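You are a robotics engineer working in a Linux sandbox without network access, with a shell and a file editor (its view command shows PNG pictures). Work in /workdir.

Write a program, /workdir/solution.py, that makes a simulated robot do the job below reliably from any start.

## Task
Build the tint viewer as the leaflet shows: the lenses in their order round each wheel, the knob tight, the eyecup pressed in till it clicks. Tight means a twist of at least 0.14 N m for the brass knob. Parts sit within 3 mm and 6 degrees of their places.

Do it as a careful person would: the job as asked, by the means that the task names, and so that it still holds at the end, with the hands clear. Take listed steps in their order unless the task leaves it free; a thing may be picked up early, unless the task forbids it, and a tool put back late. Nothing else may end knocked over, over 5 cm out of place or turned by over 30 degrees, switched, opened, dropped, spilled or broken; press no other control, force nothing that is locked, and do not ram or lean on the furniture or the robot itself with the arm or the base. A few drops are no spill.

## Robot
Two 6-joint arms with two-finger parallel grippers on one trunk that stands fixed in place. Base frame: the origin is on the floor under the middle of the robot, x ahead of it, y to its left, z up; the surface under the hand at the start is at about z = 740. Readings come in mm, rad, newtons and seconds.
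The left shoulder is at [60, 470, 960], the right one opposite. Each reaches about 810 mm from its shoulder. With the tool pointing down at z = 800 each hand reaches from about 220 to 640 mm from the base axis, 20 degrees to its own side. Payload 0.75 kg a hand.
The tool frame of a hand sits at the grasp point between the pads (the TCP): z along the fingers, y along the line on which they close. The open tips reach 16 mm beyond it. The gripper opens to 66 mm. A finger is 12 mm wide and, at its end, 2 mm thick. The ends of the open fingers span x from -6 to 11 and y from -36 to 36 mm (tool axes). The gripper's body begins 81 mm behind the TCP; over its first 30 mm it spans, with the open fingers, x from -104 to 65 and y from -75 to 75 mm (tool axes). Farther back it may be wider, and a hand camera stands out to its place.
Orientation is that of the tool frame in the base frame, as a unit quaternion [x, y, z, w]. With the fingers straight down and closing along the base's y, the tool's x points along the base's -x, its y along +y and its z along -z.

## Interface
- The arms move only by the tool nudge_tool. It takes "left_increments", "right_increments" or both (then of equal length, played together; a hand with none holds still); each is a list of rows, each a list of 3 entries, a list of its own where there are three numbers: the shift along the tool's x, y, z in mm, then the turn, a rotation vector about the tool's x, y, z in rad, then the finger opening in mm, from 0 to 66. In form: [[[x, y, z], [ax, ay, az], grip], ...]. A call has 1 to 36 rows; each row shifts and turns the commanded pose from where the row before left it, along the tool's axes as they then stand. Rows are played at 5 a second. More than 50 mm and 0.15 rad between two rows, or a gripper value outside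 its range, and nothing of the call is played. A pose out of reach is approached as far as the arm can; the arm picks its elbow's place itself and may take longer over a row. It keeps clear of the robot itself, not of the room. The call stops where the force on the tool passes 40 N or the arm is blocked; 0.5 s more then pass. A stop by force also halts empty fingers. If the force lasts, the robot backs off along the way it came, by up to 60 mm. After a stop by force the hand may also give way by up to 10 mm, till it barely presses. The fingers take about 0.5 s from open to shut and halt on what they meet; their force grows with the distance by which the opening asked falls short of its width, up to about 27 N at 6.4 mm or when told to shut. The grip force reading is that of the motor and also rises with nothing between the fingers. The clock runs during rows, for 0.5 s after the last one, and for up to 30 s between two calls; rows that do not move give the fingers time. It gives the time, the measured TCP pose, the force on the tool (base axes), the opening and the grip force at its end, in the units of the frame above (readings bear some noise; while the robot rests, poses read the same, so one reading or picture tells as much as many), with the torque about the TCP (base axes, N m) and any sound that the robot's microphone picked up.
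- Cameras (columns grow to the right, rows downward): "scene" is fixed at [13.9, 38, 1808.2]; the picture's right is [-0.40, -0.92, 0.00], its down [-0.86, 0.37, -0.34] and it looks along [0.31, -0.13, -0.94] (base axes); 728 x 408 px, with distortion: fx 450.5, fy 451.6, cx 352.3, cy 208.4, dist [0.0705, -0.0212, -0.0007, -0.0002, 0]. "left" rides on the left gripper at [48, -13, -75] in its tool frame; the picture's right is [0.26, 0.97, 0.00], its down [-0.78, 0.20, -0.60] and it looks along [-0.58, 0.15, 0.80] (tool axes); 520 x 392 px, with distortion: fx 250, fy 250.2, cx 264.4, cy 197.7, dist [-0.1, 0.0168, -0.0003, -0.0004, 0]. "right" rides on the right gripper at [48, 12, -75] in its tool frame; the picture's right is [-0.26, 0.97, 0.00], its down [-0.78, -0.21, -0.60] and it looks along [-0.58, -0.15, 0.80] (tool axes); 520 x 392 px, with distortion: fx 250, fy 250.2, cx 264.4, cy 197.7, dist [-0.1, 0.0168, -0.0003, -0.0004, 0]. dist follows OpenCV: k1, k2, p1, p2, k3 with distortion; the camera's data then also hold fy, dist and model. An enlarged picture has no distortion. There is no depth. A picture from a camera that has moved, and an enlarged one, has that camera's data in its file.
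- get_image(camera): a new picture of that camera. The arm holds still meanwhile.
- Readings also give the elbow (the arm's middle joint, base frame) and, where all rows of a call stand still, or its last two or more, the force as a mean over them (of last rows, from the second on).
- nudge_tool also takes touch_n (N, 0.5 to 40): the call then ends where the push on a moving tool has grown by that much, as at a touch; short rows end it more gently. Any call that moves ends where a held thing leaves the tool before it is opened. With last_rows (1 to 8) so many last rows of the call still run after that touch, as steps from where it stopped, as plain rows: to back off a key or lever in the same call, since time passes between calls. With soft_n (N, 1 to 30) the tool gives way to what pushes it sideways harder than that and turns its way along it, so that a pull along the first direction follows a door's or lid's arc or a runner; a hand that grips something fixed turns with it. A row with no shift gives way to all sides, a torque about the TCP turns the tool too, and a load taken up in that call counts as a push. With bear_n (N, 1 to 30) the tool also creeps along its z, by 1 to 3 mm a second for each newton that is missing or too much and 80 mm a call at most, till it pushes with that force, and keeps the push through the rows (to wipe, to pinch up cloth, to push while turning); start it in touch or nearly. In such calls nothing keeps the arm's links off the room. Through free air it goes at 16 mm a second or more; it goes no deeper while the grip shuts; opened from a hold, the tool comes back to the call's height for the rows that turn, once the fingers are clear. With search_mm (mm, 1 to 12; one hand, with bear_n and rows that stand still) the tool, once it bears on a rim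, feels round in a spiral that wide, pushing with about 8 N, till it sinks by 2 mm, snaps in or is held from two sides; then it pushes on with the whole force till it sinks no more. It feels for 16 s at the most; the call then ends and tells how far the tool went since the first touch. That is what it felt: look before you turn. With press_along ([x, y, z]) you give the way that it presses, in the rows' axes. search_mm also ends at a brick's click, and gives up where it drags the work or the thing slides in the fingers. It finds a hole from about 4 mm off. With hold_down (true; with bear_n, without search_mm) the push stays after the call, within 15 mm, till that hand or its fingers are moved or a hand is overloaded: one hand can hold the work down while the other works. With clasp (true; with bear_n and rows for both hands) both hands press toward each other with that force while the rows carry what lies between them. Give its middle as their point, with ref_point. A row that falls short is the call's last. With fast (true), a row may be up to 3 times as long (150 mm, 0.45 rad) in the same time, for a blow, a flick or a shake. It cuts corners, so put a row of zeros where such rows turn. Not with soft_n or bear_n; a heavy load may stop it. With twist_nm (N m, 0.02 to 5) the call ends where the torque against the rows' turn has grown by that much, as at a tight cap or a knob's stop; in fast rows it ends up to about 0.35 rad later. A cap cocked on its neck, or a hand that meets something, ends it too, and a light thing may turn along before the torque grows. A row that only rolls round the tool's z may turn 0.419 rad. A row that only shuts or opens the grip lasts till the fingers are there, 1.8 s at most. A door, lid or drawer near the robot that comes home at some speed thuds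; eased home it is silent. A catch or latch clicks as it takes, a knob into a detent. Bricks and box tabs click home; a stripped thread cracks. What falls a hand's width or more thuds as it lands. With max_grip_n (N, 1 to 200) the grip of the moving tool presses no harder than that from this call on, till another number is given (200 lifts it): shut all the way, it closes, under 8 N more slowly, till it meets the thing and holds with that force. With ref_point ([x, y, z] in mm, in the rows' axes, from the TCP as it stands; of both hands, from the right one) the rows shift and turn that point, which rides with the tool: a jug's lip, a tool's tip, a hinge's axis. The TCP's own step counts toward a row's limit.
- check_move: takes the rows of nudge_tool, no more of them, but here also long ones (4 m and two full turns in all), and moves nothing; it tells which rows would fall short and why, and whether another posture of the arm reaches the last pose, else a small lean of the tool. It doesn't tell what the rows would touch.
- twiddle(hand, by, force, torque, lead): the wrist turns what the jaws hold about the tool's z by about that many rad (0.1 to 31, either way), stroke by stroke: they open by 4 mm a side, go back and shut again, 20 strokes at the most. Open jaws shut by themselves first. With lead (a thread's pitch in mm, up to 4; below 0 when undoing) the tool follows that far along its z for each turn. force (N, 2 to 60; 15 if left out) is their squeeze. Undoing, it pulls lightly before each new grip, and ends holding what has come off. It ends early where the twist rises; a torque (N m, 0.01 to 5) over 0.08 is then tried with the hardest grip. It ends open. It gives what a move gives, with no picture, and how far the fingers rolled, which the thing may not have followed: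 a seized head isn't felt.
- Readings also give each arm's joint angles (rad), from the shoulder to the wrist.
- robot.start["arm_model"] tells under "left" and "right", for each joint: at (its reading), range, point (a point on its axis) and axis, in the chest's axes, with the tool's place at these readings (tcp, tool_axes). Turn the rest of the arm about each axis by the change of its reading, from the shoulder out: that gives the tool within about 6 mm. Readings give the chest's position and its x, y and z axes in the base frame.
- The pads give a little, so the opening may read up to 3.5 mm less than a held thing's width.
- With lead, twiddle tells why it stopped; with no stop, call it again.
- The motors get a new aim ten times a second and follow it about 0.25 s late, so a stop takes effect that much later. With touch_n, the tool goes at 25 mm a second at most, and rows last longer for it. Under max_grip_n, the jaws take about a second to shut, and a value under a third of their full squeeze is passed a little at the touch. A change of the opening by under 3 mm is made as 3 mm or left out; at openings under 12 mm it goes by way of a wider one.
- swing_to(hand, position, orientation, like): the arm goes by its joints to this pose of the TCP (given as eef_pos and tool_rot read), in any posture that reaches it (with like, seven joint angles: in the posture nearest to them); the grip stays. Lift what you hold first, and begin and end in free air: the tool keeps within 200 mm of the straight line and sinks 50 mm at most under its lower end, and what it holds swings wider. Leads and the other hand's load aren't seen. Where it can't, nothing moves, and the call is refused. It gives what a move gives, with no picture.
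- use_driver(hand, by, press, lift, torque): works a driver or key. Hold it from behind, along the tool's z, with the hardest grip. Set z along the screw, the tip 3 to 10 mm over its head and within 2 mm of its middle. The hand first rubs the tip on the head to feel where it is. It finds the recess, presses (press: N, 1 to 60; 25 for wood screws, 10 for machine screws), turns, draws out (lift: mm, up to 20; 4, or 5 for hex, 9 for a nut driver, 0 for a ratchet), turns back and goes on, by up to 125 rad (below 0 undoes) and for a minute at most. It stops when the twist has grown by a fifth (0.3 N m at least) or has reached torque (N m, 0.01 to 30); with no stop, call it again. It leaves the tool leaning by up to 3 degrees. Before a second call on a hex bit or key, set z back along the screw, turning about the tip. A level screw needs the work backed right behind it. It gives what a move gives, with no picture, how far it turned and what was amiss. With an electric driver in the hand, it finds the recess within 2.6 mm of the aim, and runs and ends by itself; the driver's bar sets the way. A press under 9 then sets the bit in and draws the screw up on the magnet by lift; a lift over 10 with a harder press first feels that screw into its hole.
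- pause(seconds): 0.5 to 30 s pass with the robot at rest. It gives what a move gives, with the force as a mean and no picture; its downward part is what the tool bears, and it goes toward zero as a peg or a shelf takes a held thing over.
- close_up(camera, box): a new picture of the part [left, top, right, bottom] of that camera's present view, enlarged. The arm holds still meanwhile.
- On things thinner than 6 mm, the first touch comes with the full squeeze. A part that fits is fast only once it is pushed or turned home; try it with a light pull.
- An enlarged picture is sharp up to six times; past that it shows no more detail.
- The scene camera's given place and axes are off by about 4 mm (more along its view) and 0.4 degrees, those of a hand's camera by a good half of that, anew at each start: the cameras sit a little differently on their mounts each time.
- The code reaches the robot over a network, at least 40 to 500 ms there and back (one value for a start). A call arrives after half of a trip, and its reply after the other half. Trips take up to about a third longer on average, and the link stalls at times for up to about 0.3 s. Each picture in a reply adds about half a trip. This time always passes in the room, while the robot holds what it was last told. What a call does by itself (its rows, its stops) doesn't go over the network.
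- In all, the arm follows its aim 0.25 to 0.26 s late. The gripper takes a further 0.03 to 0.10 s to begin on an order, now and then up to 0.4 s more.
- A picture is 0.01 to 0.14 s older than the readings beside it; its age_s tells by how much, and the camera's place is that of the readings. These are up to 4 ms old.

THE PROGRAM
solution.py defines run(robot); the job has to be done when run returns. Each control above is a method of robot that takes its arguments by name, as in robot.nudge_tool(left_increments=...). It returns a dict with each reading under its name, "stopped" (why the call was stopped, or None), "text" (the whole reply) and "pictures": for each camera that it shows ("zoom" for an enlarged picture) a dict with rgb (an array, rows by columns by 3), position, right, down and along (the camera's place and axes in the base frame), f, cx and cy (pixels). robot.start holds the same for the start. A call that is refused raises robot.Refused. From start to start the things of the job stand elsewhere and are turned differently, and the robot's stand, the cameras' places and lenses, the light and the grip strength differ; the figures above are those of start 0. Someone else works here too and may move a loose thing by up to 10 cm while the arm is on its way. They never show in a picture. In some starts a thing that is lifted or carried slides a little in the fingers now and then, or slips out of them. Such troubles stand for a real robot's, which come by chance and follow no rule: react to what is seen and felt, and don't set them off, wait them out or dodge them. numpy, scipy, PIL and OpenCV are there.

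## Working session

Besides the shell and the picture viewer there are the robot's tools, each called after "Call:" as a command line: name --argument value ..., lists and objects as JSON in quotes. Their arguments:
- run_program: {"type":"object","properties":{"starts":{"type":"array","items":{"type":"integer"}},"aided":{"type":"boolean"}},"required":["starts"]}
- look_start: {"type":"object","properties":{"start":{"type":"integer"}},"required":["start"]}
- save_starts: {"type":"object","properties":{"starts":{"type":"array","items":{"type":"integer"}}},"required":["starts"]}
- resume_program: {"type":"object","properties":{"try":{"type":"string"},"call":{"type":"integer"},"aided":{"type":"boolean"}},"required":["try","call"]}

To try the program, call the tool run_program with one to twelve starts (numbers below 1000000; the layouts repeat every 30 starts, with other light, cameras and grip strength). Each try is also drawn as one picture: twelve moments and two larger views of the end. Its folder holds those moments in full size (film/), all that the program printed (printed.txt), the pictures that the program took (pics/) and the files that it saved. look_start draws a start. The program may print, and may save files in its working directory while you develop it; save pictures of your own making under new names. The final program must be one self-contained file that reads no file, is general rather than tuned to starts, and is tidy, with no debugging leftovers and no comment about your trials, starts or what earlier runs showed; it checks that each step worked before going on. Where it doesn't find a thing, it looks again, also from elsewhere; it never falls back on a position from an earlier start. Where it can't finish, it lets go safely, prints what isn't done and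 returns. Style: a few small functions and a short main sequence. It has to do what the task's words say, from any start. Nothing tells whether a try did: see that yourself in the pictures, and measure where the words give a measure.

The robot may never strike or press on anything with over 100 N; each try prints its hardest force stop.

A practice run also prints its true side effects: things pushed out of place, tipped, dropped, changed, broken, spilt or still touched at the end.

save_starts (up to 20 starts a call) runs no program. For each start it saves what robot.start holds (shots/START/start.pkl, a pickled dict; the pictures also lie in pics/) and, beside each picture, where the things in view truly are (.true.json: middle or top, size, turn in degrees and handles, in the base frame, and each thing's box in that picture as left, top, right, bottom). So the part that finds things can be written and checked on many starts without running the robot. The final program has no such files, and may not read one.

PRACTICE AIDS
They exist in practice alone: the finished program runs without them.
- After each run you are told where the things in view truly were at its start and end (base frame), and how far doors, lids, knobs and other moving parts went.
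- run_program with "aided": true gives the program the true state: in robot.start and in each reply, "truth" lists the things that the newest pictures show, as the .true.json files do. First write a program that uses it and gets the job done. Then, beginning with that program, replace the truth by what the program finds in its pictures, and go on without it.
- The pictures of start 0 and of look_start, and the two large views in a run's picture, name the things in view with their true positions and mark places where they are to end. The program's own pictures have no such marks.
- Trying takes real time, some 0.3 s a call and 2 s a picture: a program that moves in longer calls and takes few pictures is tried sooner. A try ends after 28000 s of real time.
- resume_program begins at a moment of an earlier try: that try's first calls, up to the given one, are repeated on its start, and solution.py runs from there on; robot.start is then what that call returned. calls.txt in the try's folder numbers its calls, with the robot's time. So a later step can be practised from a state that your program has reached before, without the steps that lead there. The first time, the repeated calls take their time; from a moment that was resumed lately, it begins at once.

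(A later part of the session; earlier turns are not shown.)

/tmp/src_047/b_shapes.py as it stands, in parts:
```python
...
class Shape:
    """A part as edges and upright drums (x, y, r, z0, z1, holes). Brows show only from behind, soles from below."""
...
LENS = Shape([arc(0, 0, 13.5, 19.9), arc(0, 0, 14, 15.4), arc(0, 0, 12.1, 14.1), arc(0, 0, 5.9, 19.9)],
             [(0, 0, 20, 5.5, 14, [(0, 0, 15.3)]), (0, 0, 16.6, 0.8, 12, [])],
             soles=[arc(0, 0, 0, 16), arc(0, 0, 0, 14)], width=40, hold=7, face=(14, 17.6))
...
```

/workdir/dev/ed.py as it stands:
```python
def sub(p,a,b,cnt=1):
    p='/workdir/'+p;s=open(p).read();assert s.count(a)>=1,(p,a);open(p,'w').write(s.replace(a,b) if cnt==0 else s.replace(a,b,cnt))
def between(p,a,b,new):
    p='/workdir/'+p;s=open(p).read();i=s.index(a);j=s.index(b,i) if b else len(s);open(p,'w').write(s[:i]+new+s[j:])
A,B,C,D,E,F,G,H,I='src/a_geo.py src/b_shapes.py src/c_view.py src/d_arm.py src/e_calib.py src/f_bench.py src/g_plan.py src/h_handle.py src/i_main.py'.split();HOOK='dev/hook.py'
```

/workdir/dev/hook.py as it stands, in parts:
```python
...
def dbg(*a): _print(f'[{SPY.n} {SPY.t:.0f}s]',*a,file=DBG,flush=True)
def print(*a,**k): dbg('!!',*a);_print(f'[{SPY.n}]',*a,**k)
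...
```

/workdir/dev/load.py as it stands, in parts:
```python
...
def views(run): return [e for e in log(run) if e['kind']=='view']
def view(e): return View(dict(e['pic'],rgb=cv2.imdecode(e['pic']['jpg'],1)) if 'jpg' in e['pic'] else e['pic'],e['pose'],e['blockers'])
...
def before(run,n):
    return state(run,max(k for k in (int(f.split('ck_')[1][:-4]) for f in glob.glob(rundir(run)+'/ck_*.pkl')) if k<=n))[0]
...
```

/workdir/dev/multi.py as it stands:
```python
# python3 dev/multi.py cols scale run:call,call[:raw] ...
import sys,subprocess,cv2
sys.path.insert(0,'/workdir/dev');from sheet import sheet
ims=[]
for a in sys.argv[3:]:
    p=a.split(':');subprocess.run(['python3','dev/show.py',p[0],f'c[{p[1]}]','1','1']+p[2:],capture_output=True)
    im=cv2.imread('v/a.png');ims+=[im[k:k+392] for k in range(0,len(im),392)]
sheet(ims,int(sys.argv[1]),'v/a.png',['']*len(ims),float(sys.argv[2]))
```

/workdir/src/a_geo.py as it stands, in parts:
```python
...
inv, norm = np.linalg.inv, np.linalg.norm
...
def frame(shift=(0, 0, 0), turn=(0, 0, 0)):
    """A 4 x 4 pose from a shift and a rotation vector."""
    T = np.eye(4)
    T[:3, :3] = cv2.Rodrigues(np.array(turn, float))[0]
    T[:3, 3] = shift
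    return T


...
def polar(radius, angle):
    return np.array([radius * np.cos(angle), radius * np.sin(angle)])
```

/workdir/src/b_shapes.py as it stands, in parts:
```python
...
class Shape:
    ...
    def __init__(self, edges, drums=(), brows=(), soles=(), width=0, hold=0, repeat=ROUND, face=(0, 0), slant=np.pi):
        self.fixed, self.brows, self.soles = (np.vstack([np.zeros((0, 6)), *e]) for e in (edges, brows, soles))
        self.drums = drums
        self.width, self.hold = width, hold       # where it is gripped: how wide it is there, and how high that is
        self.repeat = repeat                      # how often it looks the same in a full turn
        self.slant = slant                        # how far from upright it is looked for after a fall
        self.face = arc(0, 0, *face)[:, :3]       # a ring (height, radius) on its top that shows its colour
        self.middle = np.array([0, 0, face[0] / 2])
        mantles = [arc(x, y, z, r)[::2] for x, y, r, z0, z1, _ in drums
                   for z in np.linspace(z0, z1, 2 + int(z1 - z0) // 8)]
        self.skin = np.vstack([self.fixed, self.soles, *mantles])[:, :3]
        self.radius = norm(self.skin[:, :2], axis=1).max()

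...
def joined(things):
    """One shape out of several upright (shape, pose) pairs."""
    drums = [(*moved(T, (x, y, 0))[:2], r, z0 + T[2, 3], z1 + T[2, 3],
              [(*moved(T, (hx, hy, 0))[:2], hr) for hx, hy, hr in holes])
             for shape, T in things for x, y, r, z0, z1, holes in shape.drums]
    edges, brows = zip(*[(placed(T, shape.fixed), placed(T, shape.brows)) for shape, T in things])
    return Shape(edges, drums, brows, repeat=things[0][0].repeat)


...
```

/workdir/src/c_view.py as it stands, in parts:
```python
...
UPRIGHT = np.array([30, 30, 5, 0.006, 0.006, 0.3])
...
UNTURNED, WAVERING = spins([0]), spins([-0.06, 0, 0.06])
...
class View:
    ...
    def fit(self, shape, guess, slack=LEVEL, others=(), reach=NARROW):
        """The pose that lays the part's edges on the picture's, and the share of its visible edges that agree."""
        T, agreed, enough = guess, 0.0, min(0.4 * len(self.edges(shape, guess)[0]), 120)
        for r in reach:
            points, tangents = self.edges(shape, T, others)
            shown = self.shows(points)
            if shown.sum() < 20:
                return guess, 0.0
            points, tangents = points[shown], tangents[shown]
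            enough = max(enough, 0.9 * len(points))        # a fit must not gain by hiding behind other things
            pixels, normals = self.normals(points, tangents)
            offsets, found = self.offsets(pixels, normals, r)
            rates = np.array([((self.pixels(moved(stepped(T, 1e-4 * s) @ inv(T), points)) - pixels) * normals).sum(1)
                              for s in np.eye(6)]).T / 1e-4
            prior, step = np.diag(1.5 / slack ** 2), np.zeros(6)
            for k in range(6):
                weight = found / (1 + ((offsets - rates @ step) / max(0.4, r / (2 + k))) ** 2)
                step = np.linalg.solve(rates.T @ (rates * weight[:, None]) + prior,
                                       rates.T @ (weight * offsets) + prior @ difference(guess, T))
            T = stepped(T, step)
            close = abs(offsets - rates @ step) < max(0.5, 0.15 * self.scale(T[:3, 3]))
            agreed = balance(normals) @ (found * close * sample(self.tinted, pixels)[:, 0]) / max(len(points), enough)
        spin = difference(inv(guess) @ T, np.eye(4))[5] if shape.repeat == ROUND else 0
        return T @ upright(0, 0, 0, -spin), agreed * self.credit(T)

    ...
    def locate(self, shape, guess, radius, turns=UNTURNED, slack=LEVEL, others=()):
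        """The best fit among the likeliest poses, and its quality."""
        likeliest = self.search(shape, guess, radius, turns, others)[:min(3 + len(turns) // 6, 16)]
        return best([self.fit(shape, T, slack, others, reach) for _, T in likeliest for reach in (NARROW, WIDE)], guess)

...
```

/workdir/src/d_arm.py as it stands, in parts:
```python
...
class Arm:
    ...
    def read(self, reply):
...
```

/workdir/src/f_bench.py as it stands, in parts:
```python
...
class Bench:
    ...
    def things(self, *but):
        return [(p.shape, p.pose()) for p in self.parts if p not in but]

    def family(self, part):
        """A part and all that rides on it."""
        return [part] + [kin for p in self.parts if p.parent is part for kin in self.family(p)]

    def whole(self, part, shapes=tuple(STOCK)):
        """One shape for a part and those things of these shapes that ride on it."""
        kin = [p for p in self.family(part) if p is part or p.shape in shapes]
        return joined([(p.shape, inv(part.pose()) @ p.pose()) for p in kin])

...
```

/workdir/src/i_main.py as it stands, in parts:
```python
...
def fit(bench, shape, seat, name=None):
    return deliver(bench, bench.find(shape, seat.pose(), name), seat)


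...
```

Call:
run_program --starts '[50,51,52,53,54,55,56,57,58,59]'

```text
start 50: the program ran to its end; ended at 1873 s after 992 calls; force stops 0; side effects: none; picture: runs/049_start50/film.png
truly, at the start (base frame, mm): tint viewer base middle [499.0, 15.0, 787.0], turned -77.0 degrees; white spacer middle [389.0, 184.0, 755.0], turned -90.0 degrees; white spacer middle [459.0, 184.0, 755.0], turned -90.0 degrees; white spacer middle [389.0, -144.0, 755.0], turned -90.0 degrees; lens wheel middle [583.0, 330.0, 754.0], turned -90.0 degrees; red tint lens middle [457.0, -274.0, 752.0], turned -90.0 degrees; orange tint lens middle [366.0, 382.0, 752.0], turned -170.0 degrees; yellow tint lens middle [387.0, -206.0, 752.0], turned -90.0 degrees; green tint lens middle [457.0, 246.0, 752.0], turned -90.0 degrees; brown tint lens middle [387.0, 314.0, 752.0], turned -90.0 degrees; lens wheel middle [583.0, -290.0, 754.0], turned -90.0 degrees; blue tint lens middle [457.0, 382.0, 752.0], turned -90.0 degrees; teal tint lens middle [387.0, -342.0, 752.0], turned -90.0 degrees; cream tint lens middle [457.0, 314.0, 752.0], turned -90.0 degrees; pink tint lens middle [457.0, -206.0, 752.0], turned -90.0 degrees; purple tint lens middle [387.0, -274.0, 752.0], turned -90.0 degrees
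truly, at the end (base frame, mm): tint viewer base middle [411.0, 30.0, 787.0], turned -81.0 degrees; white spacer middle [392.0, 27.0, 760.0], turned -95.0 degrees; white spacer middle [392.0, 27.0, 812.0], turned -114.0 degrees; lens wheel middle [392.0, 27.0, 773.0], turned -141.0 degrees; orange tint lens middle [372.0, -23.0, 771.0], turned -162.0 degrees; yellow tint lens middle [425.0, -15.0, 771.0], turned -22.0 degrees; green tint lens middle [444.0, 35.0, 771.0], turned -81.0 degrees; brown tint lens middle [412.0, 77.0, 771.0], turned -155.0 degrees; grey tint lens middle [358.0, 70.0, 771.0], turned -71.0 degrees; lens wheel middle [391.0, 27.0, 799.0], turned -22.0 degrees; blue tint lens middle [338.0, 19.0, 797.0], turned -22.0 degrees; teal tint lens middle [372.0, -23.0, 797.0], turned -66.0 degrees; cream tint lens middle [425.0, -15.0, 797.0], turned -82.0 degrees; pink tint lens middle [445.0, 35.0, 797.0], turned -52.0 degrees; purple tint lens middle [412.0, 77.0, 797.0], turned -100.0 degrees; black tint lens middle [358.0, 70.0, 797.0], turned -111.0 degrees
[218] wheel: (let go on purpose)
[435] wheel: (let go on purpose)
[475] wheel: it had to be set down again
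[603] purple lens: (let go on purpose)
[898] The knob is tight at 0.22 N m.
[988] The eyecup has clicked, and the tint viewer is built.
[992] real 2336 s, cpu 314 s

start 51: the program ran to its end; ended at 1819 s after 1024 calls; force stops 0; side effects: none; picture: runs/049_start51/film.png
truly, at the start (base frame, mm): tint viewer base middle [501.0, 21.0, 787.0], turned 8.0 degrees; white spacer middle [339.0, 184.0, 755.0], turned -90.0 degrees; white spacer middle [409.0, 184.0, 755.0], turned -90.0 degrees; white spacer middle [339.0, -144.0, 755.0], turned -90.0 degrees; lens wheel middle [533.0, 330.0, 754.0], turned -90.0 degrees; red tint lens middle [407.0, -274.0, 752.0], turned -90.0 degrees; orange tint lens middle [337.0, 382.0, 752.0], turned -90.0 degrees; yellow tint lens middle [337.0, -206.0, 752.0], turned -90.0 degrees; green tint lens middle [407.0, 246.0, 752.0], turned -90.0 degrees; brown tint lens middle [315.0, 284.0, 752.0], turned 6.0 degrees; grey tint lens middle [407.0, -342.0, 752.0], turned -90.0 degrees; lens wheel middle [533.0, -290.0, 754.0], turned -90.0 degrees; blue tint lens middle [407.0, 382.0, 752.0], turned -90.0 degrees; teal tint lens middle [337.0, -400.0, 749.0], turned 37.0 degrees; cream tint lens middle [407.0, 314.0, 752.0], turned -90.0 degrees; pink tint lens middle [469.0, -170.0, 752.0], turned -22.0 degrees
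truly, at the end (base frame, mm): tint viewer base middle [344.0, 4.0, 787.0], turned -15.0 degrees; white spacer middle [338.0, -15.0, 786.0], turned -110.0 degrees; white spacer middle [339.0, -15.0, 812.0], turned -107.0 degrees; lens wheel middle [339.0, -15.0, 799.0], turned -133.0 degrees; orange tint lens middle [377.0, -52.0, 771.0], turned -16.0 degrees; yellow tint lens middle [390.0, 0.0, 771.0], turned -165.0 degrees; green tint lens middle [352.0, 38.0, 771.0], turned -149.0 degrees; brown tint lens middle [300.0, 23.0, 771.0], turned -25.0 degrees; grey tint lens middle [287.0, -29.0, 771.0], turned -105.0 degrees; lens wheel middle [338.0, -15.0, 773.0], turned -74.0 degrees; blue tint lens middle [326.0, -67.0, 797.0], turned 146.0 degrees; teal tint lens middle [379.0, -51.0, 797.0], turned 114.0 degrees; cream tint lens middle [390.0, 1.0, 797.0], turned 136.0 degrees; pink tint lens middle [351.0, 38.0, 797.0], turned 11.0 degrees; purple tint lens middle [299.0, 22.0, 797.0], turned 19.0 degrees; black tint lens middle [287.0, -31.0, 797.0], turned -124.0 degrees
[446] wheel: (let go on purpose)
[773] knob: (let go on purpose)
[883] The knob is tight at 0.21 N m.
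[895] eyecup: (let go on purpose)
[1020] The eyecup has clicked, and the tint viewer is built.
[1024] real 2401 s, cpu 283 s

start 52: the program ran to its end; ended at 1537 s after 943 calls; force stops 0; side effects: none; picture: runs/049_start52/film.png
truly, at the start (base frame, mm): tint viewer base middle [466.0, -139.0, 787.0], turned -90.0 degrees; white spacer middle [289.0, 34.0, 755.0], turned -90.0 degrees; white spacer middle [359.0, 34.0, 755.0], turned -90.0 degrees; white spacer middle [289.0, -294.0, 755.0], turned -90.0 degrees; lens wheel middle [483.0, 180.0, 754.0], turned -90.0 degrees; red tint lens middle [357.0, -424.0, 752.0], turned -90.0 degrees; orange tint lens middle [327.0, 292.0, 747.0], turned 93.0 degrees; yellow tint lens middle [287.0, -356.0, 752.0], turned -90.0 degrees; green tint lens middle [357.0, 96.0, 752.0], turned -90.0 degrees; brown tint lens middle [287.0, 164.0, 752.0], turned -90.0 degrees; grey tint lens middle [357.0, -492.0, 752.0], turned -90.0 degrees; lens wheel middle [483.0, -440.0, 754.0], turned -90.0 degrees; blue tint lens middle [357.0, 232.0, 752.0], turned -90.0 degrees; teal tint lens middle [274.0, -550.0, 749.0], turned -87.0 degrees; cream tint lens middle [357.0, 164.0, 752.0], turned -90.0 degrees; pink tint lens middle [357.0, -356.0, 752.0], turned -90.0 degrees
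truly, at the end (base frame, mm): tint viewer base middle [303.0, -104.0, 787.0], turned -98.0 degrees; white spacer middle [284.0, -101.0, 760.0], turned -95.0 degrees; white spacer middle [284.0, -101.0, 786.0], turned -97.0 degrees; lens wheel middle [284.0, -101.0, 773.0], turned -97.0 degrees; orange tint lens middle [252.0, -144.0, 771.0], turned -20.0 degrees; yellow tint lens middle [305.0, -150.0, 771.0], turned -18.0 degrees; green tint lens middle [337.0, -108.0, 771.0], turned -144.0 degrees; brown tint lens middle [316.0, -58.0, 771.0], turned 54.0 degrees; grey tint lens middle [263.0, -51.0, 771.0], turned 69.0 degrees; lens wheel middle [284.0, -101.0, 799.0], turned -39.0 degrees; blue tint lens middle [231.0, -93.0, 797.0], turned -40.0 degrees; teal tint lens middle [250.0, -143.0, 797.0], turned 67.0 degrees; cream tint lens middle [303.0, -151.0, 797.0], turned -7.0 degrees; pink tint lens middle [337.0, -109.0, 797.0], turned -83.0 degrees; purple tint lens middle [318.0, -59.0, 797.0], turned -37.0 degrees; black tint lens middle [265.0, -51.0, 797.0], turned -99.0 degrees
[714] knob: (let go on purpose)
[857] The knob is tight at 0.23 N m.
[939] The eyecup has clicked, and the tint viewer is built.
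[943] real 2068 s, cpu 198 s

start 53: the program ran to its end; ended at 1785 s after 1037 calls; force stops 0; side effects: none; picture: runs/049_start53/film.png
truly, at the start (base frame, mm): tint viewer base middle [409.0, 57.0, 787.0], turned -98.0 degrees; white spacer middle [289.0, 234.0, 755.0], turned -90.0 degrees; white spacer middle [359.0, 234.0, 755.0], turned -90.0 degrees; white spacer middle [289.0, -94.0, 755.0], turned -90.0 degrees; lens wheel middle [483.0, 380.0, 754.0], turned -90.0 degrees; red tint lens middle [343.0, -235.0, 752.0], turned -78.0 degrees; orange tint lens middle [287.0, 432.0, 752.0], turned -90.0 degrees; yellow tint lens middle [303.0, -350.0, 749.0], turned -91.0 degrees; green tint lens middle [357.0, 296.0, 752.0], turned -90.0 degrees; brown tint lens middle [287.0, 364.0, 752.0], turned -90.0 degrees; grey tint lens middle [357.0, -292.0, 752.0], turned -90.0 degrees; lens wheel middle [483.0, -240.0, 754.0], turned -90.0 degrees; blue tint lens middle [357.0, 432.0, 752.0], turned -90.0 degrees; teal tint lens middle [287.0, -292.0, 752.0], turned -90.0 degrees; cream tint lens middle [357.0, 364.0, 752.0], turned -90.0 degrees; pink tint lens middle [357.0, -156.0, 752.0], turned -90.0 degrees
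truly, at the end (base frame, mm): tint viewer base middle [308.0, 47.0, 787.0], turned -95.0 degrees; white spacer middle [289.0, 49.0, 786.0], turned -113.0 degrees; white spacer middle [289.0, 49.0, 812.0], turned -62.0 degrees; lens wheel middle [289.0, 49.0, 799.0], turned -156.0 degrees; orange tint lens middle [258.0, 4.0, 771.0], turned -126.0 degrees; yellow tint lens middle [312.0, 0.0, 771.0], turned 112.0 degrees; green tint lens middle [342.0, 45.0, 771.0], turned -94.0 degrees; brown tint lens middle [320.0, 93.0, 771.0], turned -170.0 degrees; grey tint lens middle [266.0, 97.0, 771.0], turned -79.0 degrees; lens wheel middle [289.0, 49.0, 773.0], turned -35.0 degrees; blue tint lens middle [235.0, 54.0, 797.0], turned -38.0 degrees; teal tint lens middle [258.0, 5.0, 797.0], turned -82.0 degrees; cream tint lens middle [311.0, -1.0, 797.0], turned -141.0 degrees; pink tint lens middle [342.0, 43.0, 797.0], turned -111.0 degrees; purple tint lens middle [321.0, 92.0, 797.0], turned -156.0 degrees; black tint lens middle [267.0, 98.0, 797.0], turned -126.0 degrees
[242] green lens: it is not where it was
[651] spacer: (let go on purpose)
[757] bridge: (let go on purpose)
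[842] knob: (let go on purpose)
[945] The knob is tight at 0.21 N m.
[1033] The eyecup has clicked, and the tint viewer is built.
[1037] real 2625 s, cpu 379 s

start 54: the program ran to its end; ended at 1898 s after 1091 calls; force stops 0; side effects: none; picture: runs/049_start54/film.png
truly, at the start (base frame, mm): tint viewer base middle [464.0, -24.0, 787.0], turned -106.0 degrees; white spacer middle [289.0, 134.0, 755.0], turned -90.0 degrees; white spacer middle [359.0, 134.0, 755.0], turned -90.0 degrees; white spacer middle [289.0, -194.0, 755.0], turned -90.0 degrees; lens wheel middle [483.0, 280.0, 754.0], turned -90.0 degrees; red tint lens middle [357.0, -324.0, 752.0], turned -90.0 degrees; orange tint lens middle [330.0, 390.0, 749.0], turned 83.0 degrees; yellow tint lens middle [287.0, -256.0, 752.0], turned -90.0 degrees; green tint lens middle [357.0, 196.0, 752.0], turned -90.0 degrees; brown tint lens middle [287.0, 284.0, 752.0], turned -145.0 degrees; grey tint lens middle [357.0, -392.0, 752.0], turned -90.0 degrees; lens wheel middle [483.0, -340.0, 754.0], turned -90.0 degrees; blue tint lens middle [357.0, 332.0, 752.0], turned -90.0 degrees; teal tint lens middle [287.0, -392.0, 752.0], turned -90.0 degrees; cream tint lens middle [357.0, 264.0, 752.0], turned -90.0 degrees; pink tint lens middle [357.0, -256.0, 752.0], turned -90.0 degrees
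truly, at the end (base frame, mm): tint viewer base middle [351.0, -21.0, 787.0], turned -105.0 degrees; white spacer middle [332.0, -15.0, 786.0], turned -93.0 degrees; white spacer middle [332.0, -16.0, 760.0], turned -105.0 degrees; lens wheel middle [332.0, -15.0, 773.0], turned -105.0 degrees; orange tint lens middle [294.0, -54.0, 771.0], turned -129.0 degrees; yellow tint lens middle [346.0, -68.0, 771.0], turned -46.0 degrees; green tint lens middle [384.0, -30.0, 771.0], turned -60.0 degrees; brown tint lens middle [369.0, 23.0, 771.0], turned 139.0 degrees; grey tint lens middle [318.0, 36.0, 771.0], turned -14.0 degrees; lens wheel middle [331.0, -15.0, 799.0], turned -46.0 degrees; blue tint lens middle [280.0, -1.0, 797.0], turned -42.0 degrees; teal tint lens middle [293.0, -53.0, 797.0], turned -78.0 degrees; cream tint lens middle [344.0, -68.0, 797.0], turned -63.0 degrees; pink tint lens middle [383.0, -31.0, 797.0], turned -107.0 degrees; purple tint lens middle [371.0, 22.0, 797.0], turned 73.0 degrees; black tint lens middle [319.0, 37.0, 797.0], turned -109.0 degrees
[249] green lens: (let go on purpose)
[375] red lens: (let go on purpose)
[567] wheel: it is not where it was
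[878] knob: (let go on purpose)
[981] The knob is tight at 0.23 N m.
[1087] The eyecup has clicked, and the tint viewer is built.
[1091] real 2438 s, cpu 328 s

start 55: the program ran to its end; ended at 2107 s after 1122 calls; force stops 0; side effects: none; picture: runs/049_start55/film.png
truly, at the start (base frame, mm): tint viewer base middle [430.0, -81.0, 787.0], turned -95.0 degrees; white spacer middle [332.0, 91.0, 755.0], turned -92.0 degrees; white spacer middle [402.0, 89.0, 755.0], turned -92.0 degrees; white spacer middle [339.0, -244.0, 755.0], turned -90.0 degrees; lens wheel middle [531.0, 231.0, 754.0], turned -92.0 degrees; red tint lens middle [407.0, -374.0, 752.0], turned -90.0 degrees; orange tint lens middle [337.0, 289.0, 752.0], turned -92.0 degrees; yellow tint lens middle [337.0, -306.0, 752.0], turned -90.0 degrees; green tint lens middle [402.0, 151.0, 752.0], turned -92.0 degrees; brown tint lens middle [335.0, 221.0, 752.0], turned -92.0 degrees; grey tint lens middle [407.0, -442.0, 752.0], turned -90.0 degrees; lens wheel middle [533.0, -390.0, 754.0], turned -90.0 degrees; blue tint lens middle [407.0, 287.0, 752.0], turned -92.0 degrees; teal tint lens middle [337.0, -442.0, 752.0], turned -90.0 degrees; cream tint lens middle [405.0, 219.0, 752.0], turned -92.0 degrees; pink tint lens middle [419.0, -277.0, 752.0], turned -95.0 degrees
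truly, at the end (base frame, mm): tint viewer base middle [342.0, -39.0, 787.0], turned -96.0 degrees; white spacer middle [323.0, -37.0, 760.0], turned -97.0 degrees; white spacer middle [323.0, -37.0, 786.0], turned -120.0 degrees; lens wheel middle [323.0, -37.0, 773.0], turned -96.0 degrees; orange tint lens middle [290.0, -80.0, 771.0], turned -69.0 degrees; yellow tint lens middle [345.0, -86.0, 771.0], turned -21.0 degrees; green tint lens middle [376.0, -43.0, 771.0], turned -80.0 degrees; brown tint lens middle [355.0, 6.0, 771.0], turned -159.0 degrees; grey tint lens middle [301.0, 13.0, 771.0], turned 69.0 degrees; lens wheel middle [323.0, -37.0, 799.0], turned -37.0 degrees; blue tint lens middle [269.0, -30.0, 797.0], turned -39.0 degrees; teal tint lens middle [290.0, -80.0, 797.0], turned -71.0 degrees; cream tint lens middle [344.0, -86.0, 797.0], turned -69.0 degrees; pink tint lens middle [377.0, -43.0, 797.0], turned -103.0 degrees; purple tint lens middle [355.0, 7.0, 797.0], turned -35.0 degrees; black tint lens middle [302.0, 14.0, 797.0], turned -28.0 degrees
[216] wheel: (let go on purpose)
[454] squaring up: it is not where it was
[476] squaring up: it is not where it was
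[498] squaring up: it is not where it was
[520] squaring up: it is not where it was
[545] squaring up: it is not where it was
[611] wheel: (let go on purpose)
[917] knob: (let go on purpose)
[1027] The knob is tight at 0.22 N m.
[1118] The eyecup has clicked, and the tint viewer is built.
[1122] real 2658 s, cpu 377 s

start 56: the program ran to its end; ended at 2031 s after 1034 calls; force stops 0; side effects: none; picture: runs/049_start56/film.png
truly, at the start (base frame, mm): tint viewer base middle [534.0, -24.0, 787.0], turned 176.0 degrees; white spacer middle [389.0, 134.0, 755.0], turned -90.0 degrees; white spacer middle [459.0, 134.0, 755.0], turned -90.0 degrees; white spacer middle [391.0, -191.0, 755.0], turned -92.0 degrees; lens wheel middle [583.0, 280.0, 754.0], turned -90.0 degrees; red tint lens middle [526.0, -177.0, 752.0], turned 32.0 degrees; orange tint lens middle [387.0, 332.0, 752.0], turned -90.0 degrees; yellow tint lens middle [388.0, -253.0, 752.0], turned -92.0 degrees; green tint lens middle [457.0, 196.0, 752.0], turned -90.0 degrees; brown tint lens middle [366.0, 271.0, 752.0], turned -139.0 degrees; grey tint lens middle [453.0, -391.0, 752.0], turned -92.0 degrees; lens wheel middle [581.0, -343.0, 754.0], turned -92.0 degrees; blue tint lens middle [457.0, 332.0, 752.0], turned -90.0 degrees; teal tint lens middle [384.0, -389.0, 752.0], turned -92.0 degrees; cream tint lens middle [457.0, 264.0, 752.0], turned -90.0 degrees; pink tint lens middle [458.0, -255.0, 752.0], turned -92.0 degrees
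truly, at the end (base frame, mm): tint viewer base middle [396.0, -42.0, 787.0], turned -166.0 degrees; white spacer middle [392.0, -23.0, 760.0], turned -105.0 degrees; white spacer middle [392.0, -23.0, 812.0], turned -179.0 degrees; lens wheel middle [392.0, -22.0, 773.0], turned -107.0 degrees; red tint lens middle [380.0, 30.0, 771.0], turned -177.0 degrees; orange tint lens middle [340.0, -7.0, 771.0], turned -32.0 degrees; yellow tint lens middle [352.0, -59.0, 771.0], turned -94.0 degrees; green tint lens middle [404.0, -76.0, 771.0], turned -78.0 degrees; brown tint lens middle [443.0, -39.0, 771.0], turned -6.0 degrees; grey tint lens middle [432.0, 15.0, 771.0], turned -94.0 degrees; lens wheel middle [391.0, -22.0, 799.0], turned -44.0 degrees; blue tint lens middle [377.0, 29.0, 797.0], turned -89.0 degrees; teal tint lens middle [339.0, -10.0, 797.0], turned -133.0 degrees; cream tint lens middle [354.0, -61.0, 797.0], turned -153.0 degrees; pink tint lens middle [406.0, -74.0, 797.0], turned -45.0 degrees; purple tint lens middle [444.0, -35.0, 797.0], turned -106.0 degrees
[213] wheel: (let go on purpose)
[633] spacer: (let go on purpose)
[733] spacer: the left arm cannot reach [572. 111. 794.]
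[833] knob: (let go on purpose)
[940] The knob is tight at 0.21 N m.
[1004] last check: the fingers did not get round it
[1030] The eyecup has clicked, and the tint viewer is built.
[1034] real 2556 s, cpu 408 s

start 57: the program ran to its end; ended at 1879 s after 1083 calls; force stops 0; side effects: none; picture: runs/049_start57/film.png
truly, at the start (base frame, mm): tint viewer base middle [549.0, -77.0, 787.0], turned -85.0 degrees; white spacer middle [393.0, 82.0, 755.0], turned -87.0 degrees; white spacer middle [463.0, 85.0, 755.0], turned -87.0 degrees; white spacer middle [389.0, -244.0, 755.0], turned -90.0 degrees; lens wheel middle [580.0, 238.0, 754.0], turned -87.0 degrees; red tint lens middle [457.0, -374.0, 752.0], turned -90.0 degrees; orange tint lens middle [381.0, 279.0, 752.0], turned -87.0 degrees; yellow tint lens middle [387.0, -306.0, 752.0], turned -90.0 degrees; green tint lens middle [458.0, 147.0, 752.0], turned -87.0 degrees; brown tint lens middle [385.0, 211.0, 752.0], turned -87.0 degrees; grey tint lens middle [457.0, -442.0, 752.0], turned -90.0 degrees; lens wheel middle [583.0, -390.0, 754.0], turned -90.0 degrees; blue tint lens middle [451.0, 283.0, 752.0], turned -87.0 degrees; teal tint lens middle [455.0, -499.0, 749.0], turned -4.0 degrees; cream tint lens middle [455.0, 215.0, 752.0], turned -87.0 degrees; pink tint lens middle [457.0, -306.0, 752.0], turned -90.0 degrees
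truly, at the end (base frame, mm): tint viewer base middle [374.0, -69.0, 787.0], turned -94.0 degrees; white spacer middle [354.0, -67.0, 786.0], turned -106.0 degrees; white spacer middle [354.0, -68.0, 812.0], turned -119.0 degrees; lens wheel middle [354.0, -67.0, 773.0], turned -150.0 degrees; orange tint lens middle [326.0, -114.0, 771.0], turned 106.0 degrees; yellow tint lens middle [380.0, -114.0, 771.0], turned -17.0 degrees; green tint lens middle [408.0, -68.0, 771.0], turned -105.0 degrees; brown tint lens middle [381.0, -20.0, 771.0], turned -162.0 degrees; grey tint lens middle [327.0, -20.0, 771.0], turned 74.0 degrees; lens wheel middle [354.0, -67.0, 799.0], turned -34.0 degrees; blue tint lens middle [301.0, -63.0, 797.0], turned -32.0 degrees; teal tint lens middle [324.0, -112.0, 797.0], turned 138.0 degrees; cream tint lens middle [377.0, -116.0, 797.0], turned -170.0 degrees; pink tint lens middle [407.0, -72.0, 797.0], turned -80.0 degrees; purple tint lens middle [384.0, -23.0, 797.0], turned -33.0 degrees; black tint lens middle [331.0, -19.0, 797.0], turned -108.0 degrees
[230] squaring up: the right arm stopped: stopped in row 3 (right hand): the held thing left the tool; the commanded pose is now the measured one
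[610] spacer: (let go on purpose)
[633] spacer: it is not where it was
[654] spacer: the fingers did not get round it
[671] spacer: the fingers did not get round it
[783] bridge: (let go on purpose)
[853] knob: (let go on purpose)
[894] knob: it had to be set down again
[996] The knob is tight at 0.24 N m.
[1079] The eyecup has clicked, and the tint viewer is built.
[1083] real 2657 s, cpu 304 s

start 58: the program ran to its end; ended at 1718 s after 1009 calls; force stops 0; side effects: none; picture: runs/049_start58/film.png
truly, at the start (base frame, mm): tint viewer base middle [482.0, -40.0, 787.0], turned -101.0 degrees; white spacer middle [389.0, 134.0, 755.0], turned -90.0 degrees; white spacer middle [459.0, 134.0, 755.0], turned -90.0 degrees; white spacer middle [389.0, -194.0, 755.0], turned -90.0 degrees; lens wheel middle [583.0, 280.0, 754.0], turned -90.0 degrees; red tint lens middle [457.0, -324.0, 752.0], turned -90.0 degrees; orange tint lens middle [371.0, 390.0, 749.0], turned -9.0 degrees; yellow tint lens middle [387.0, -256.0, 752.0], turned -90.0 degrees; green tint lens middle [457.0, 196.0, 752.0], turned -90.0 degrees; brown tint lens middle [387.0, 264.0, 752.0], turned -90.0 degrees; grey tint lens middle [457.0, -392.0, 752.0], turned -90.0 degrees; lens wheel middle [583.0, -340.0, 754.0], turned -90.0 degrees; blue tint lens middle [457.0, 332.0, 752.0], turned -90.0 degrees; teal tint lens middle [387.0, -392.0, 752.0], turned -90.0 degrees; cream tint lens middle [457.0, 264.0, 752.0], turned -90.0 degrees; pink tint lens middle [457.0, -256.0, 752.0], turned -90.0 degrees
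truly, at the end (base frame, mm): tint viewer base middle [409.0, -47.0, 787.0], turned -102.0 degrees; white spacer middle [389.0, -43.0, 786.0], turned -56.0 degrees; white spacer middle [389.0, -43.0, 812.0], turned -102.0 degrees; white spacer middle [389.0, -43.0, 760.0], turned -86.0 degrees; lens wheel middle [389.0, -43.0, 799.0], turned -92.0 degrees; orange tint lens middle [353.0, -82.0, 771.0], turned -85.0 degrees; yellow tint lens middle [406.0, -94.0, 771.0], turned 2.0 degrees; green tint lens middle [442.0, -54.0, 771.0], turned -27.0 degrees; brown tint lens middle [425.0, -2.0, 771.0], turned -162.0 degrees; grey tint lens middle [373.0, 9.0, 771.0], turned -11.0 degrees; lens wheel middle [389.0, -43.0, 773.0], turned -42.0 degrees; blue tint lens middle [334.0, -41.0, 797.0], turned -34.0 degrees; teal tint lens middle [361.0, -89.0, 797.0], turned 9.0 degrees; cream tint lens middle [414.0, -90.0, 797.0], turned -54.0 degrees; pink tint lens middle [443.0, -45.0, 797.0], turned -93.0 degrees; purple tint lens middle [418.0, 3.0, 797.0], turned -46.0 degrees
[225] wheel: (let go on purpose)
[382] orange lens: (let go on purpose)
[468] yellow lens: it is not where it was
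[802] squaring up: it is not where it was
[824] squaring up: it is not where it was
[846] squaring up: it is not where it was
[868] squaring up: it is not where it was
[892] squaring up: it is not where it was
[914] squaring up: it is not where it was
[936] squaring up: it is not where it was
[958] squaring up: it is not where it was
[980] squaring up: it is not where it was
[1002] squaring up: it is not where it was
[1002] The tint viewer is not finished, from this step on: squaring up: it is not where it was
[1009] real 2116 s, cpu 384 s

start 59: the program ran to its end; ended at 1561 s after 907 calls; force stops 0; side effects: none; picture: runs/049_start59/film.png
truly, at the start (base frame, mm): tint viewer base middle [464.0, -84.0, 787.0], turned -104.0 degrees; white spacer middle [331.0, 95.0, 755.0], turned -93.0 degrees; white spacer middle [401.0, 92.0, 755.0], turned -93.0 degrees; white spacer middle [341.0, -243.0, 755.0], turned -91.0 degrees; lens wheel middle [532.0, 231.0, 754.0], turned -93.0 degrees; red tint lens middle [407.0, -374.0, 752.0], turned -91.0 degrees; orange tint lens middle [339.0, 293.0, 752.0], turned -93.0 degrees; yellow tint lens middle [338.0, -305.0, 752.0], turned -91.0 degrees; green tint lens middle [402.0, 154.0, 752.0], turned -93.0 degrees; brown tint lens middle [315.0, 229.0, 752.0], turned 167.0 degrees; grey tint lens middle [407.0, -442.0, 752.0], turned -91.0 degrees; lens wheel middle [533.0, -391.0, 754.0], turned -91.0 degrees; blue tint lens middle [409.0, 289.0, 752.0], turned -93.0 degrees; teal tint lens middle [321.0, -499.0, 749.0], turned -158.0 degrees; cream tint lens middle [406.0, 222.0, 752.0], turned -93.0 degrees; pink tint lens middle [408.0, -306.0, 752.0], turned -91.0 degrees
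truly, at the end (base frame, mm): tint viewer base middle [364.0, -50.0, 787.0], turned -104.0 degrees; white spacer middle [344.0, -45.0, 760.0], turned -100.0 degrees; white spacer middle [344.0, -45.0, 786.0], turned -104.0 degrees; lens wheel middle [344.0, -45.0, 773.0], turned -103.0 degrees; orange tint lens middle [307.0, -84.0, 771.0], turned 119.0 degrees; yellow tint lens middle [360.0, -96.0, 771.0], turned -31.0 degrees; green tint lens middle [397.0, -57.0, 771.0], turned -122.0 degrees; brown tint lens middle [381.0, -6.0, 771.0], turned 49.0 degrees; grey tint lens middle [329.0, 7.0, 771.0], turned 62.0 degrees; lens wheel middle [344.0, -45.0, 799.0], turned -44.0 degrees; blue tint lens middle [293.0, -32.0, 797.0], turned -49.0 degrees; teal tint lens middle [307.0, -84.0, 797.0], turned -6.0 degrees; cream tint lens middle [360.0, -97.0, 797.0], turned -79.0 degrees; pink tint lens middle [397.0, -58.0, 797.0], turned -106.0 degrees; purple tint lens middle [382.0, -6.0, 797.0], turned -36.0 degrees; black tint lens middle [330.0, 7.0, 797.0], turned -107.0 degrees
[631] bridge: (let go on purpose)
[712] knob: (let go on purpose)
[815] The knob is tight at 0.24 N m.
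[903] The eyecup has clicked, and the tint viewer is built.
[907] real 2228 s, cpu 290 s
```

```bash
cd /workdir; awk -F'[][ ]' '$2>=775 && $2<=826' runs/049_start58/dbg.txt | cut -c1-150; python3 dev/multi.py 3 1.0 049_start58:795,796,802 049_start58:802:raw 049_start55:454
```

```text
[776 1336s]   settle 1 [-0.8 -0.  -3.4] [ 0.   0.2 -0.1]
[782 1343s]   lower 30>31.8(1.4) 30>26.6(0.8) 24>25.0(0.4) 18>18.0(0.5) 12>13.7(1.0) 6>6.8(0.7) 0>0.1(0.3) -2>0.2(0.5) | [ 0.2 -0.5  0.2] [-0.2 -0.1 -
[784 1345s]   grip 35 gap 34.6 [ 0.4 -0.1 -2.5] [-0.1 -0.3 -0. ]
[787 1348s]   sight SPACER [ 0.7 -0.5  1.2] [-0. -0. -0.] 0.95
[787 1348s] == checkpoint step 23 squaring up
[789 1351s] tray [-1.2  2.7  0. ] [ 0.   0.  -0.1] 0.75
[792 1357s] tray [-1.   0.9  0. ] [0.  0.  0.1] 0.68
[794 1361s]   work [ 0.5 -0.5 -0.7] [0.  0.  0.1] post -0.2 wheel 10.9 [0.53, 0.73]
[796 1366s]   work [-0.2 -0.2 -0.2] [0. 0. 0.] post 0.1 wheel 10.9 [0.52, 0.58]
[801 1374s]   settle 0 [-0.1 -1.  -0.7] [-0.3  0.1  0.1]
[802 1374s]   work NONE post 0.0 wheel 10.9 [0.42]
[802 1374s] !! squaring up: it is not where it was
[811 1387s] tray [3.  1.9 0. ] [ 0.   0.  -0.1] 0.76
[814 1394s] tray [-1.5  0.6  0. ] [0.  0.  0.1] 0.65
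[816 1397s]   work [0.5 0.5 0.1] [ 0.  0. -0.] post -0.1 wheel 11.0 [0.51, 0.73]
[818 1403s]   work [-0.5 -0.4  0. ] [ 0.  0. -0.] post 0.2 wheel 10.8 [0.52, 0.59]
[823 1411s]   settle 0 [-0.2 -0.2  0.2] [ 0.   0.  -0.2]
[824 1411s]   work NONE post 0.0 wheel 10.8 [0.43]
[824 1411s] !! squaring up: it is not where it was
```

View /workdir/v/a.png

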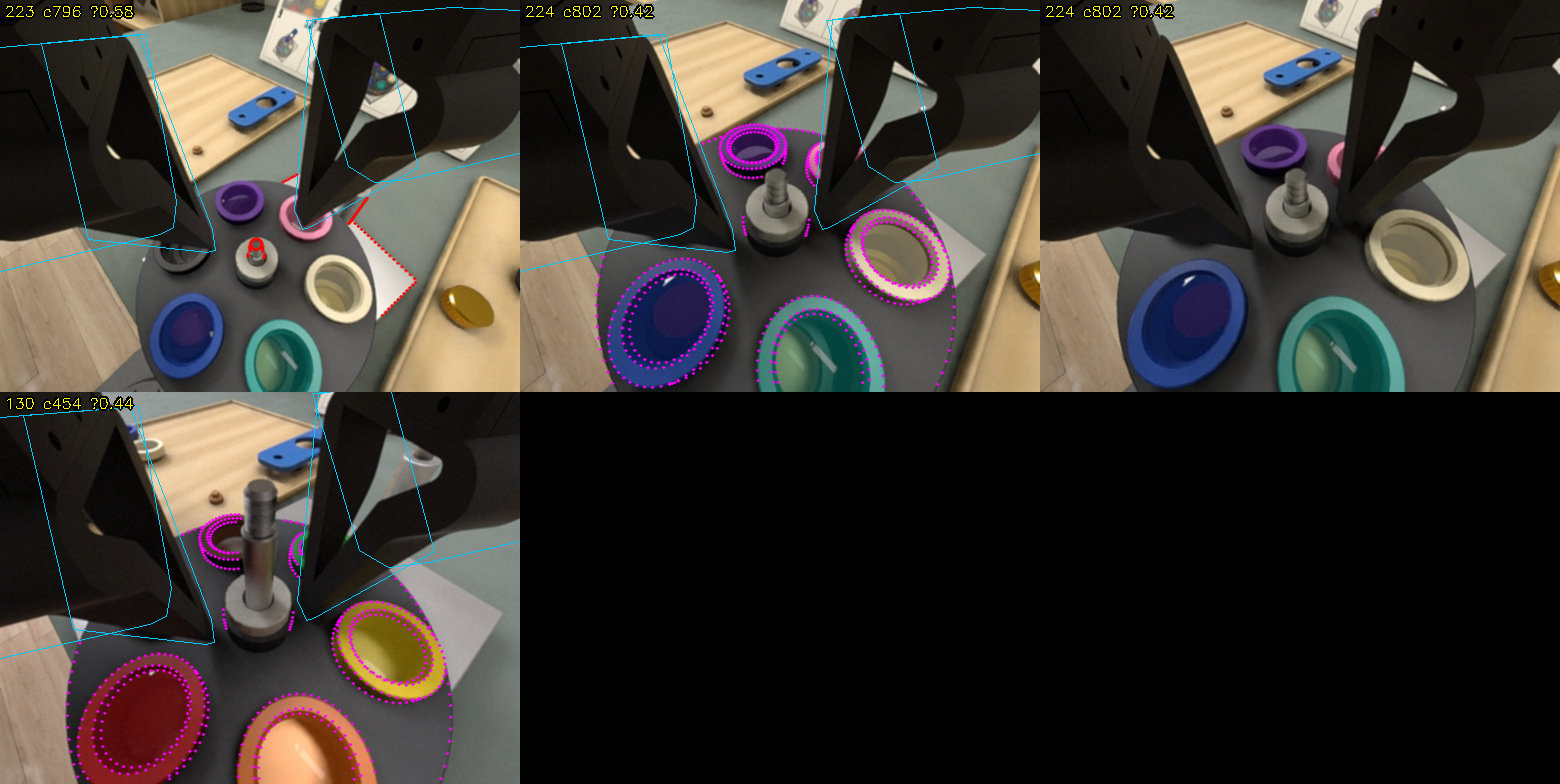

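```bash
cd /workdir && cat > /tmp/e.py <<'E'
exec(open('/workdir/dev/ed.py').read())
sub(B,'''        self.middle = np.array([0, 0, face[0] / 2])
''','''        self.middle = np.array([0, 0, face[0] / 2])
        self.play = 0.15                          # how far its edges may be from where they should be
''')
sub(B,'''    return Shape(edges, drums, brows, repeat=things[0][0].repeat)
''','''    whole = Shape(edges, drums, brows, repeat=things[0][0].repeat)
    whole.play = 0.4
    return whole
''')
sub(C,'max(0.5, 0.15 * self.scale','max(0.5, shape.play * self.scale')
E
python3 /tmp/e.py; cat > dev/workq.py <<'E'
exec(open('/workdir/dev/load.py').read())
import re
rng=np.random.default_rng(0);R=[]
for run in sys.argv[1:]:
  for d in sorted(glob.glob(f'runs/{run}_start*')):
    name=d.split('/')[-1];want={}
    for l in open(d+'/dbg.txt'):
        m=re.match(r'\[(\d+) \d+s\]   work .*\[([\d.]+)(, [\d.]+)?\]$',l)
        if m and 0.3<float(m[2])<0.53: want[int(m[1])]=float(m[2])
    if not want: continue
    for e in views(name):
        if e['n'] in want and e['fits']:
            b=before(name,e['n']);sh=b.whole(b.top);f=max([f for f in e['fits'] if f['id']==e['fits'][0]['id']],key=lambda f:f['q'])
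            if len(sh.fixed)!=f['id']: continue
            o=b.things(*b.family(b.top));v=view(e);row=[]
            wrong=frame((*polar(rng.uniform(30,70),rng.uniform(0,7)),0))@f['T']
            for sh.play in (0.15,0.4,0.55):
                row+=[v.locate(sh,g,12,WAVERING,UPRIGHT,o)[1] for g in (f['T'],wrong)]
            R.append([want[e['n']]]+row)
            if row[2]<0.55: print(name,e['n'],len(b.family(b.top)),np.array(R[-1]))
R=np.array(R);print(len(R));print(np.percentile(R,[0,5,50,95,100],axis=0))
E
(python3 dev/workq.py 049 > /tmp/r1 2>&1 & python3 dev/workq.py 044 043 > /tmp/r2 2>&1; wait); cat /tmp/r1 /tmp/r2
```

```text
049_start51 164 1 [0.32 0.33 0.25 0.34 0.26 0.38 0.31]
049_start53 218 2 [0.36 0.21 0.14 0.21 0.17 0.25 0.22]
049_start54 220 2 [0.44 0.27 0.23 0.28 0.23 0.3  0.27]
049_start54 1004 7 [0.49 0.49 0.18 0.54 0.18 0.69 0.24]
049_start55 252 2 [0.36 0.24 0.14 0.24 0.19 0.26 0.24]
049_start55 258 2 [0.35 0.23 0.14 0.23 0.14 0.28 0.16]
049_start55 397 6 [0.42 0.4  0.17 0.46 0.23 0.61 0.31]
049_start55 403 6 [0.46 0.43 0.29 0.47 0.3  0.63 0.39]
049_start55 580 7 [0.51 0.5  0.26 0.55 0.31 0.67 0.37]
049_start56 146 1 [0.32 0.36 0.33 0.39 0.34 0.46 0.4 ]
049_start57 258 2 [0.34 0.27 0.1  0.28 0.1  0.31 0.13]
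049_start58 930 7 [0.51 0.51 0.43 0.55 0.55 0.68 0.62]
049_start58 950 7 [0.5  0.51 0.25 0.55 0.25 0.66 0.31]
049_start59 206 2 [0.32 0.26 0.2  0.27 0.22 0.31 0.25]
82
[[0.32 0.21 0.1  0.21 0.1  0.25 0.13]
 [0.35 0.27 0.14 0.28 0.14 0.31 0.18]
 [0.5  0.5  0.22 0.56 0.25 0.69 0.31]
 [0.52 0.55 0.37 0.64 0.46 0.79 0.54]
 [0.52 0.58 0.5  0.78 0.7  0.9  0.76]]
044_start180 219 2 [0.34 0.22 0.15 0.22 0.2  0.27 0.25]
044_start181 210 2 [0.31 0.2  0.19 0.21 0.19 0.26 0.25]
044_start184 216 2 [0.33 0.22 0.21 0.22 0.21 0.24 0.24]
044_start186 356 6 [0.47 0.46 0.21 0.51 0.26 0.68 0.32]
044_start188 407 6 [0.44 0.41 0.26 0.48 0.3  0.65 0.39]
044_start188 413 6 [0.48 0.47 0.24 0.52 0.3  0.63 0.36]
044_start190 221 2 [0.43 0.28 0.2  0.3  0.2  0.37 0.23]
044_start199 417 7 [0.45 0.21 0.22 0.23 0.28 0.3  0.31]
043_start157 221 2 [0.34 0.31 0.27 0.31 0.29 0.38 0.34]
043_start161 220 2 [0.34 0.26 0.14 0.27 0.15 0.3  0.18]
043_start161 358 6 [0.43 0.41 0.28 0.47 0.31 0.61 0.42]
043_start161 364 6 [0.44 0.4  0.2  0.45 0.28 0.58 0.35]
043_start161 551 5 [0.41 0.42 0.28 0.46 0.28 0.61 0.39]
043_start161 557 5 [0.48 0.43 0.26 0.49 0.27 0.66 0.34]
043_start163 350 6 [0.44 0.42 0.23 0.47 0.27 0.57 0.35]
043_start163 356 6 [0.44 0.4  0.18 0.48 0.26 0.59 0.34]
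043_start163 543 5 [0.43 0.42 0.18 0.46 0.21 0.57 0.27]
043_start163 549 5 [0.43 0.44 0.15 0.49 0.15 0.61 0.2 ]
043_start166 203 2 [0.34 0.27 0.24 0.3  0.24 0.34 0.29]
043_start166 357 6 [0.43 0.4  0.19 0.44 0.19 0.59 0.23]
043_start166 363 6 [0.44 0.4  0.26 0.43 0.31 0.56 0.37]
043_start169 391 6 [0.48 0.45 0.25 0.51 0.31 0.68 0.4 ]
45
[[0.31 0.2  0.   0.21 0.   0.24 0.  ]
 [0.34 0.22 0.15 0.23 0.16 0.27 0.2 ]
 [0.48 0.46 0.23 0.55 0.26 0.67 0.34]
 [0.52 0.52 0.32 0.7  0.38 0.84 0.47]
 [0.52 0.53 0.36 0.81 0.53 0.89 0.61]]
```

```bash
cd /workdir && cat > /tmp/e.py <<'E'
exec(open('/workdir/dev/ed.py').read())
sub(B,'''    whole.play = 0.4
''','''    if any(shape is LENS for shape, _ in things):
        whole.play = 0.55
''')
E
python3 /tmp/e.py; cat > /tmp/wq.py <<'E'
exec(open('/workdir/dev/load.py').read())
import re
rng=np.random.default_rng(0);R=[]
for run in sys.argv[1:]:
  for d in sorted(glob.glob(f'runs/{run}_start*')):
    name=d.split('/')[-1];want={}
    for l in open(d+'/dbg.txt'):
        m=re.match(r'\[(\d+) \d+s\]   work .*\[([\d.]+)(, [\d.]+)?\]$',l)
        if m and float(m[2])>0.45 and rng.random()<0.3: want[int(m[1])]=float(m[2])
    for e in views(name):
        if e['n'] in want and e['fits']:
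            b=before(name,e['n']);sh=b.whole(b.top);f=max([f for f in e['fits'] if f['id']==e['fits'][0]['id']],key=lambda f:f['q'])
            if len(sh.fixed)!=f['id'] or sh.play<0.2: continue
            o=b.things(*b.family(b.top));v=view(e)
            S=frame((*polar(rng.uniform(30,100),rng.uniform(0,7)),0))
            W,w=v.locate(sh,S@f['T'],12,WAVERING,UPRIGHT,[(s,S@T) for s,T in o])
            if norm(W[:3,3]-f['T'][:3,3])>5: R.append([v.fit(sh,f['T'],UPRIGHT,o)[1],w,norm(v.eye-W[:3,3])])
R=np.array(R)
for s in (R[:,2]<230,R[:,2]>=230): print(s.sum(),'true',np.sort(R[s,0])[:8],np.median(R[s,0]).round(2),'wrong',np.sort(R[s,1])[-8:])
E
(python3 /tmp/wq.py 049 > /tmp/r1 2>&1 & python3 /tmp/wq.py 044 043 > /tmp/r2 2>&1; wait); cat /tmp/r1 /tmp/r2; grep -n "work\|checkpoint\|!!" runs/049_start57/dbg.txt | awk -F'[][ ]' '$2>=395 && $2<=800' | sed 's/work \[.*\] post/post/' | cut -d: -f2- | cut -c1-70 | paste - - 
```

```text
62 true [0.32 0.32 0.37 0.37 0.56 0.63 0.67 0.68] 0.78 wrong [0.47 0.48 0.48 0.49 0.5  0.51 0.6  0.68]
77 true [0.64 0.66 0.67 0.67 0.67 0.67 0.67 0.68] 0.77 wrong [0.45 0.45 0.46 0.46 0.47 0.48 0.51 0.52]
147 true [0.22 0.25 0.26 0.27 0.27 0.28 0.3  0.31] 0.81 wrong [0.61 0.62 0.67 0.68 0.68 0.7  0.75 0.81]
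70 true [0.62 0.67 0.68 0.69 0.69 0.69 0.71 0.71] 0.81 wrong [0.4  0.41 0.43 0.44 0.44 0.47 0.49 0.56]
[400 687s]   post 0.1 wheel 0.6 [0.59, 0.77]	[408 699s] == checkpoint step 13 spacer
[422 721s]   post 0.1 wheel 0.9 [0.7, 0.86]	[433 741s] == checkpoint step 14 squaring up
[440 756s]   post -0.2 wheel 1.0 [0.63, 0.77]	[440 756s] == checkpoint step 15 wheel
[453 778s]   post 0.0 wheel 1.1 [0.87, 0.0]	[466 801s] == checkpoint step 16 pink lens
[479 824s]   post 0.0 wheel -0.1 [0.67, 0.64]	[487 835s] == checkpoint step 17 purple lens
[500 856s]   post 0.0 wheel 0.0 [0.72, 0.81]	[508 867s] == checkpoint step 18 black lens
[522 888s]   post 0.0 wheel -1.3 [0.84, 0.43]	[531 900s] == checkpoint step 19 blue lens
[544 923s]   post 0.1 wheel 0.2 [0.75, 0.58]	[552 935s] == checkpoint step 20 teal lens
[567 963s]   post -0.2 wheel 2.5 [0.65, 0.53]	[575 975s] == checkpoint step 21 cream lens
[590 1002s]   post 0.4 wheel 4.3 [0.75, 0.53]	[598 1014s] == checkpoint step 22 spacer
[610 1033s] !! spacer: (let go on purpose)	[633 1073s] !! spacer: it is not where it was
[654 1110s] !! spacer: the fingers did not get round it	[671 1135s] !! spacer: the fingers did not get round it
[710 1199s]   post 0.0 wheel 12.8 [0.53, 0.29]	[723 1223s] == checkpoint step 23 squaring up
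[731 1241s]   post -0.4 wheel 13.7 [0.56, 0.76]	[733 1246s]   post 0.1 wheel 13.6 [0.59, 0.49]
[739 1254s]   post 0.0 wheel 13.7 [0.53, 0.26]	[748 1268s]   post -0.1 wheel -0.4 [0.62, 0.75]
[748 1268s] == checkpoint step 24 bridge	[750 1271s]   post -0.0 wheel -0.4 [0.61, 0.79]
[753 1275s]   post 0.0 wheel -0.4 [0.6, 0.79]	[756 1279s]   post 0.0 wheel -0.4 [0.59, 0.75]
[759 1282s]   post 0.0 wheel -0.5 [0.61, 0.77]	[762 1286s]   post -0.0 wheel -0.4 [0.6, 0.76]
[765 1290s]   post 0.0 wheel -0.5 [0.6, 0.78]	[768 1294s]   post 0.0 wheel -0.5 [0.61, 0.76]
[783 1325s] !! bridge: (let go on purpose)	[797 1369s]   post 0.1 wheel -0.2 [0.57, 0.78]
[800 1374s]   post -0.0 wheel -0.1 [0.56, 0.77]	
```

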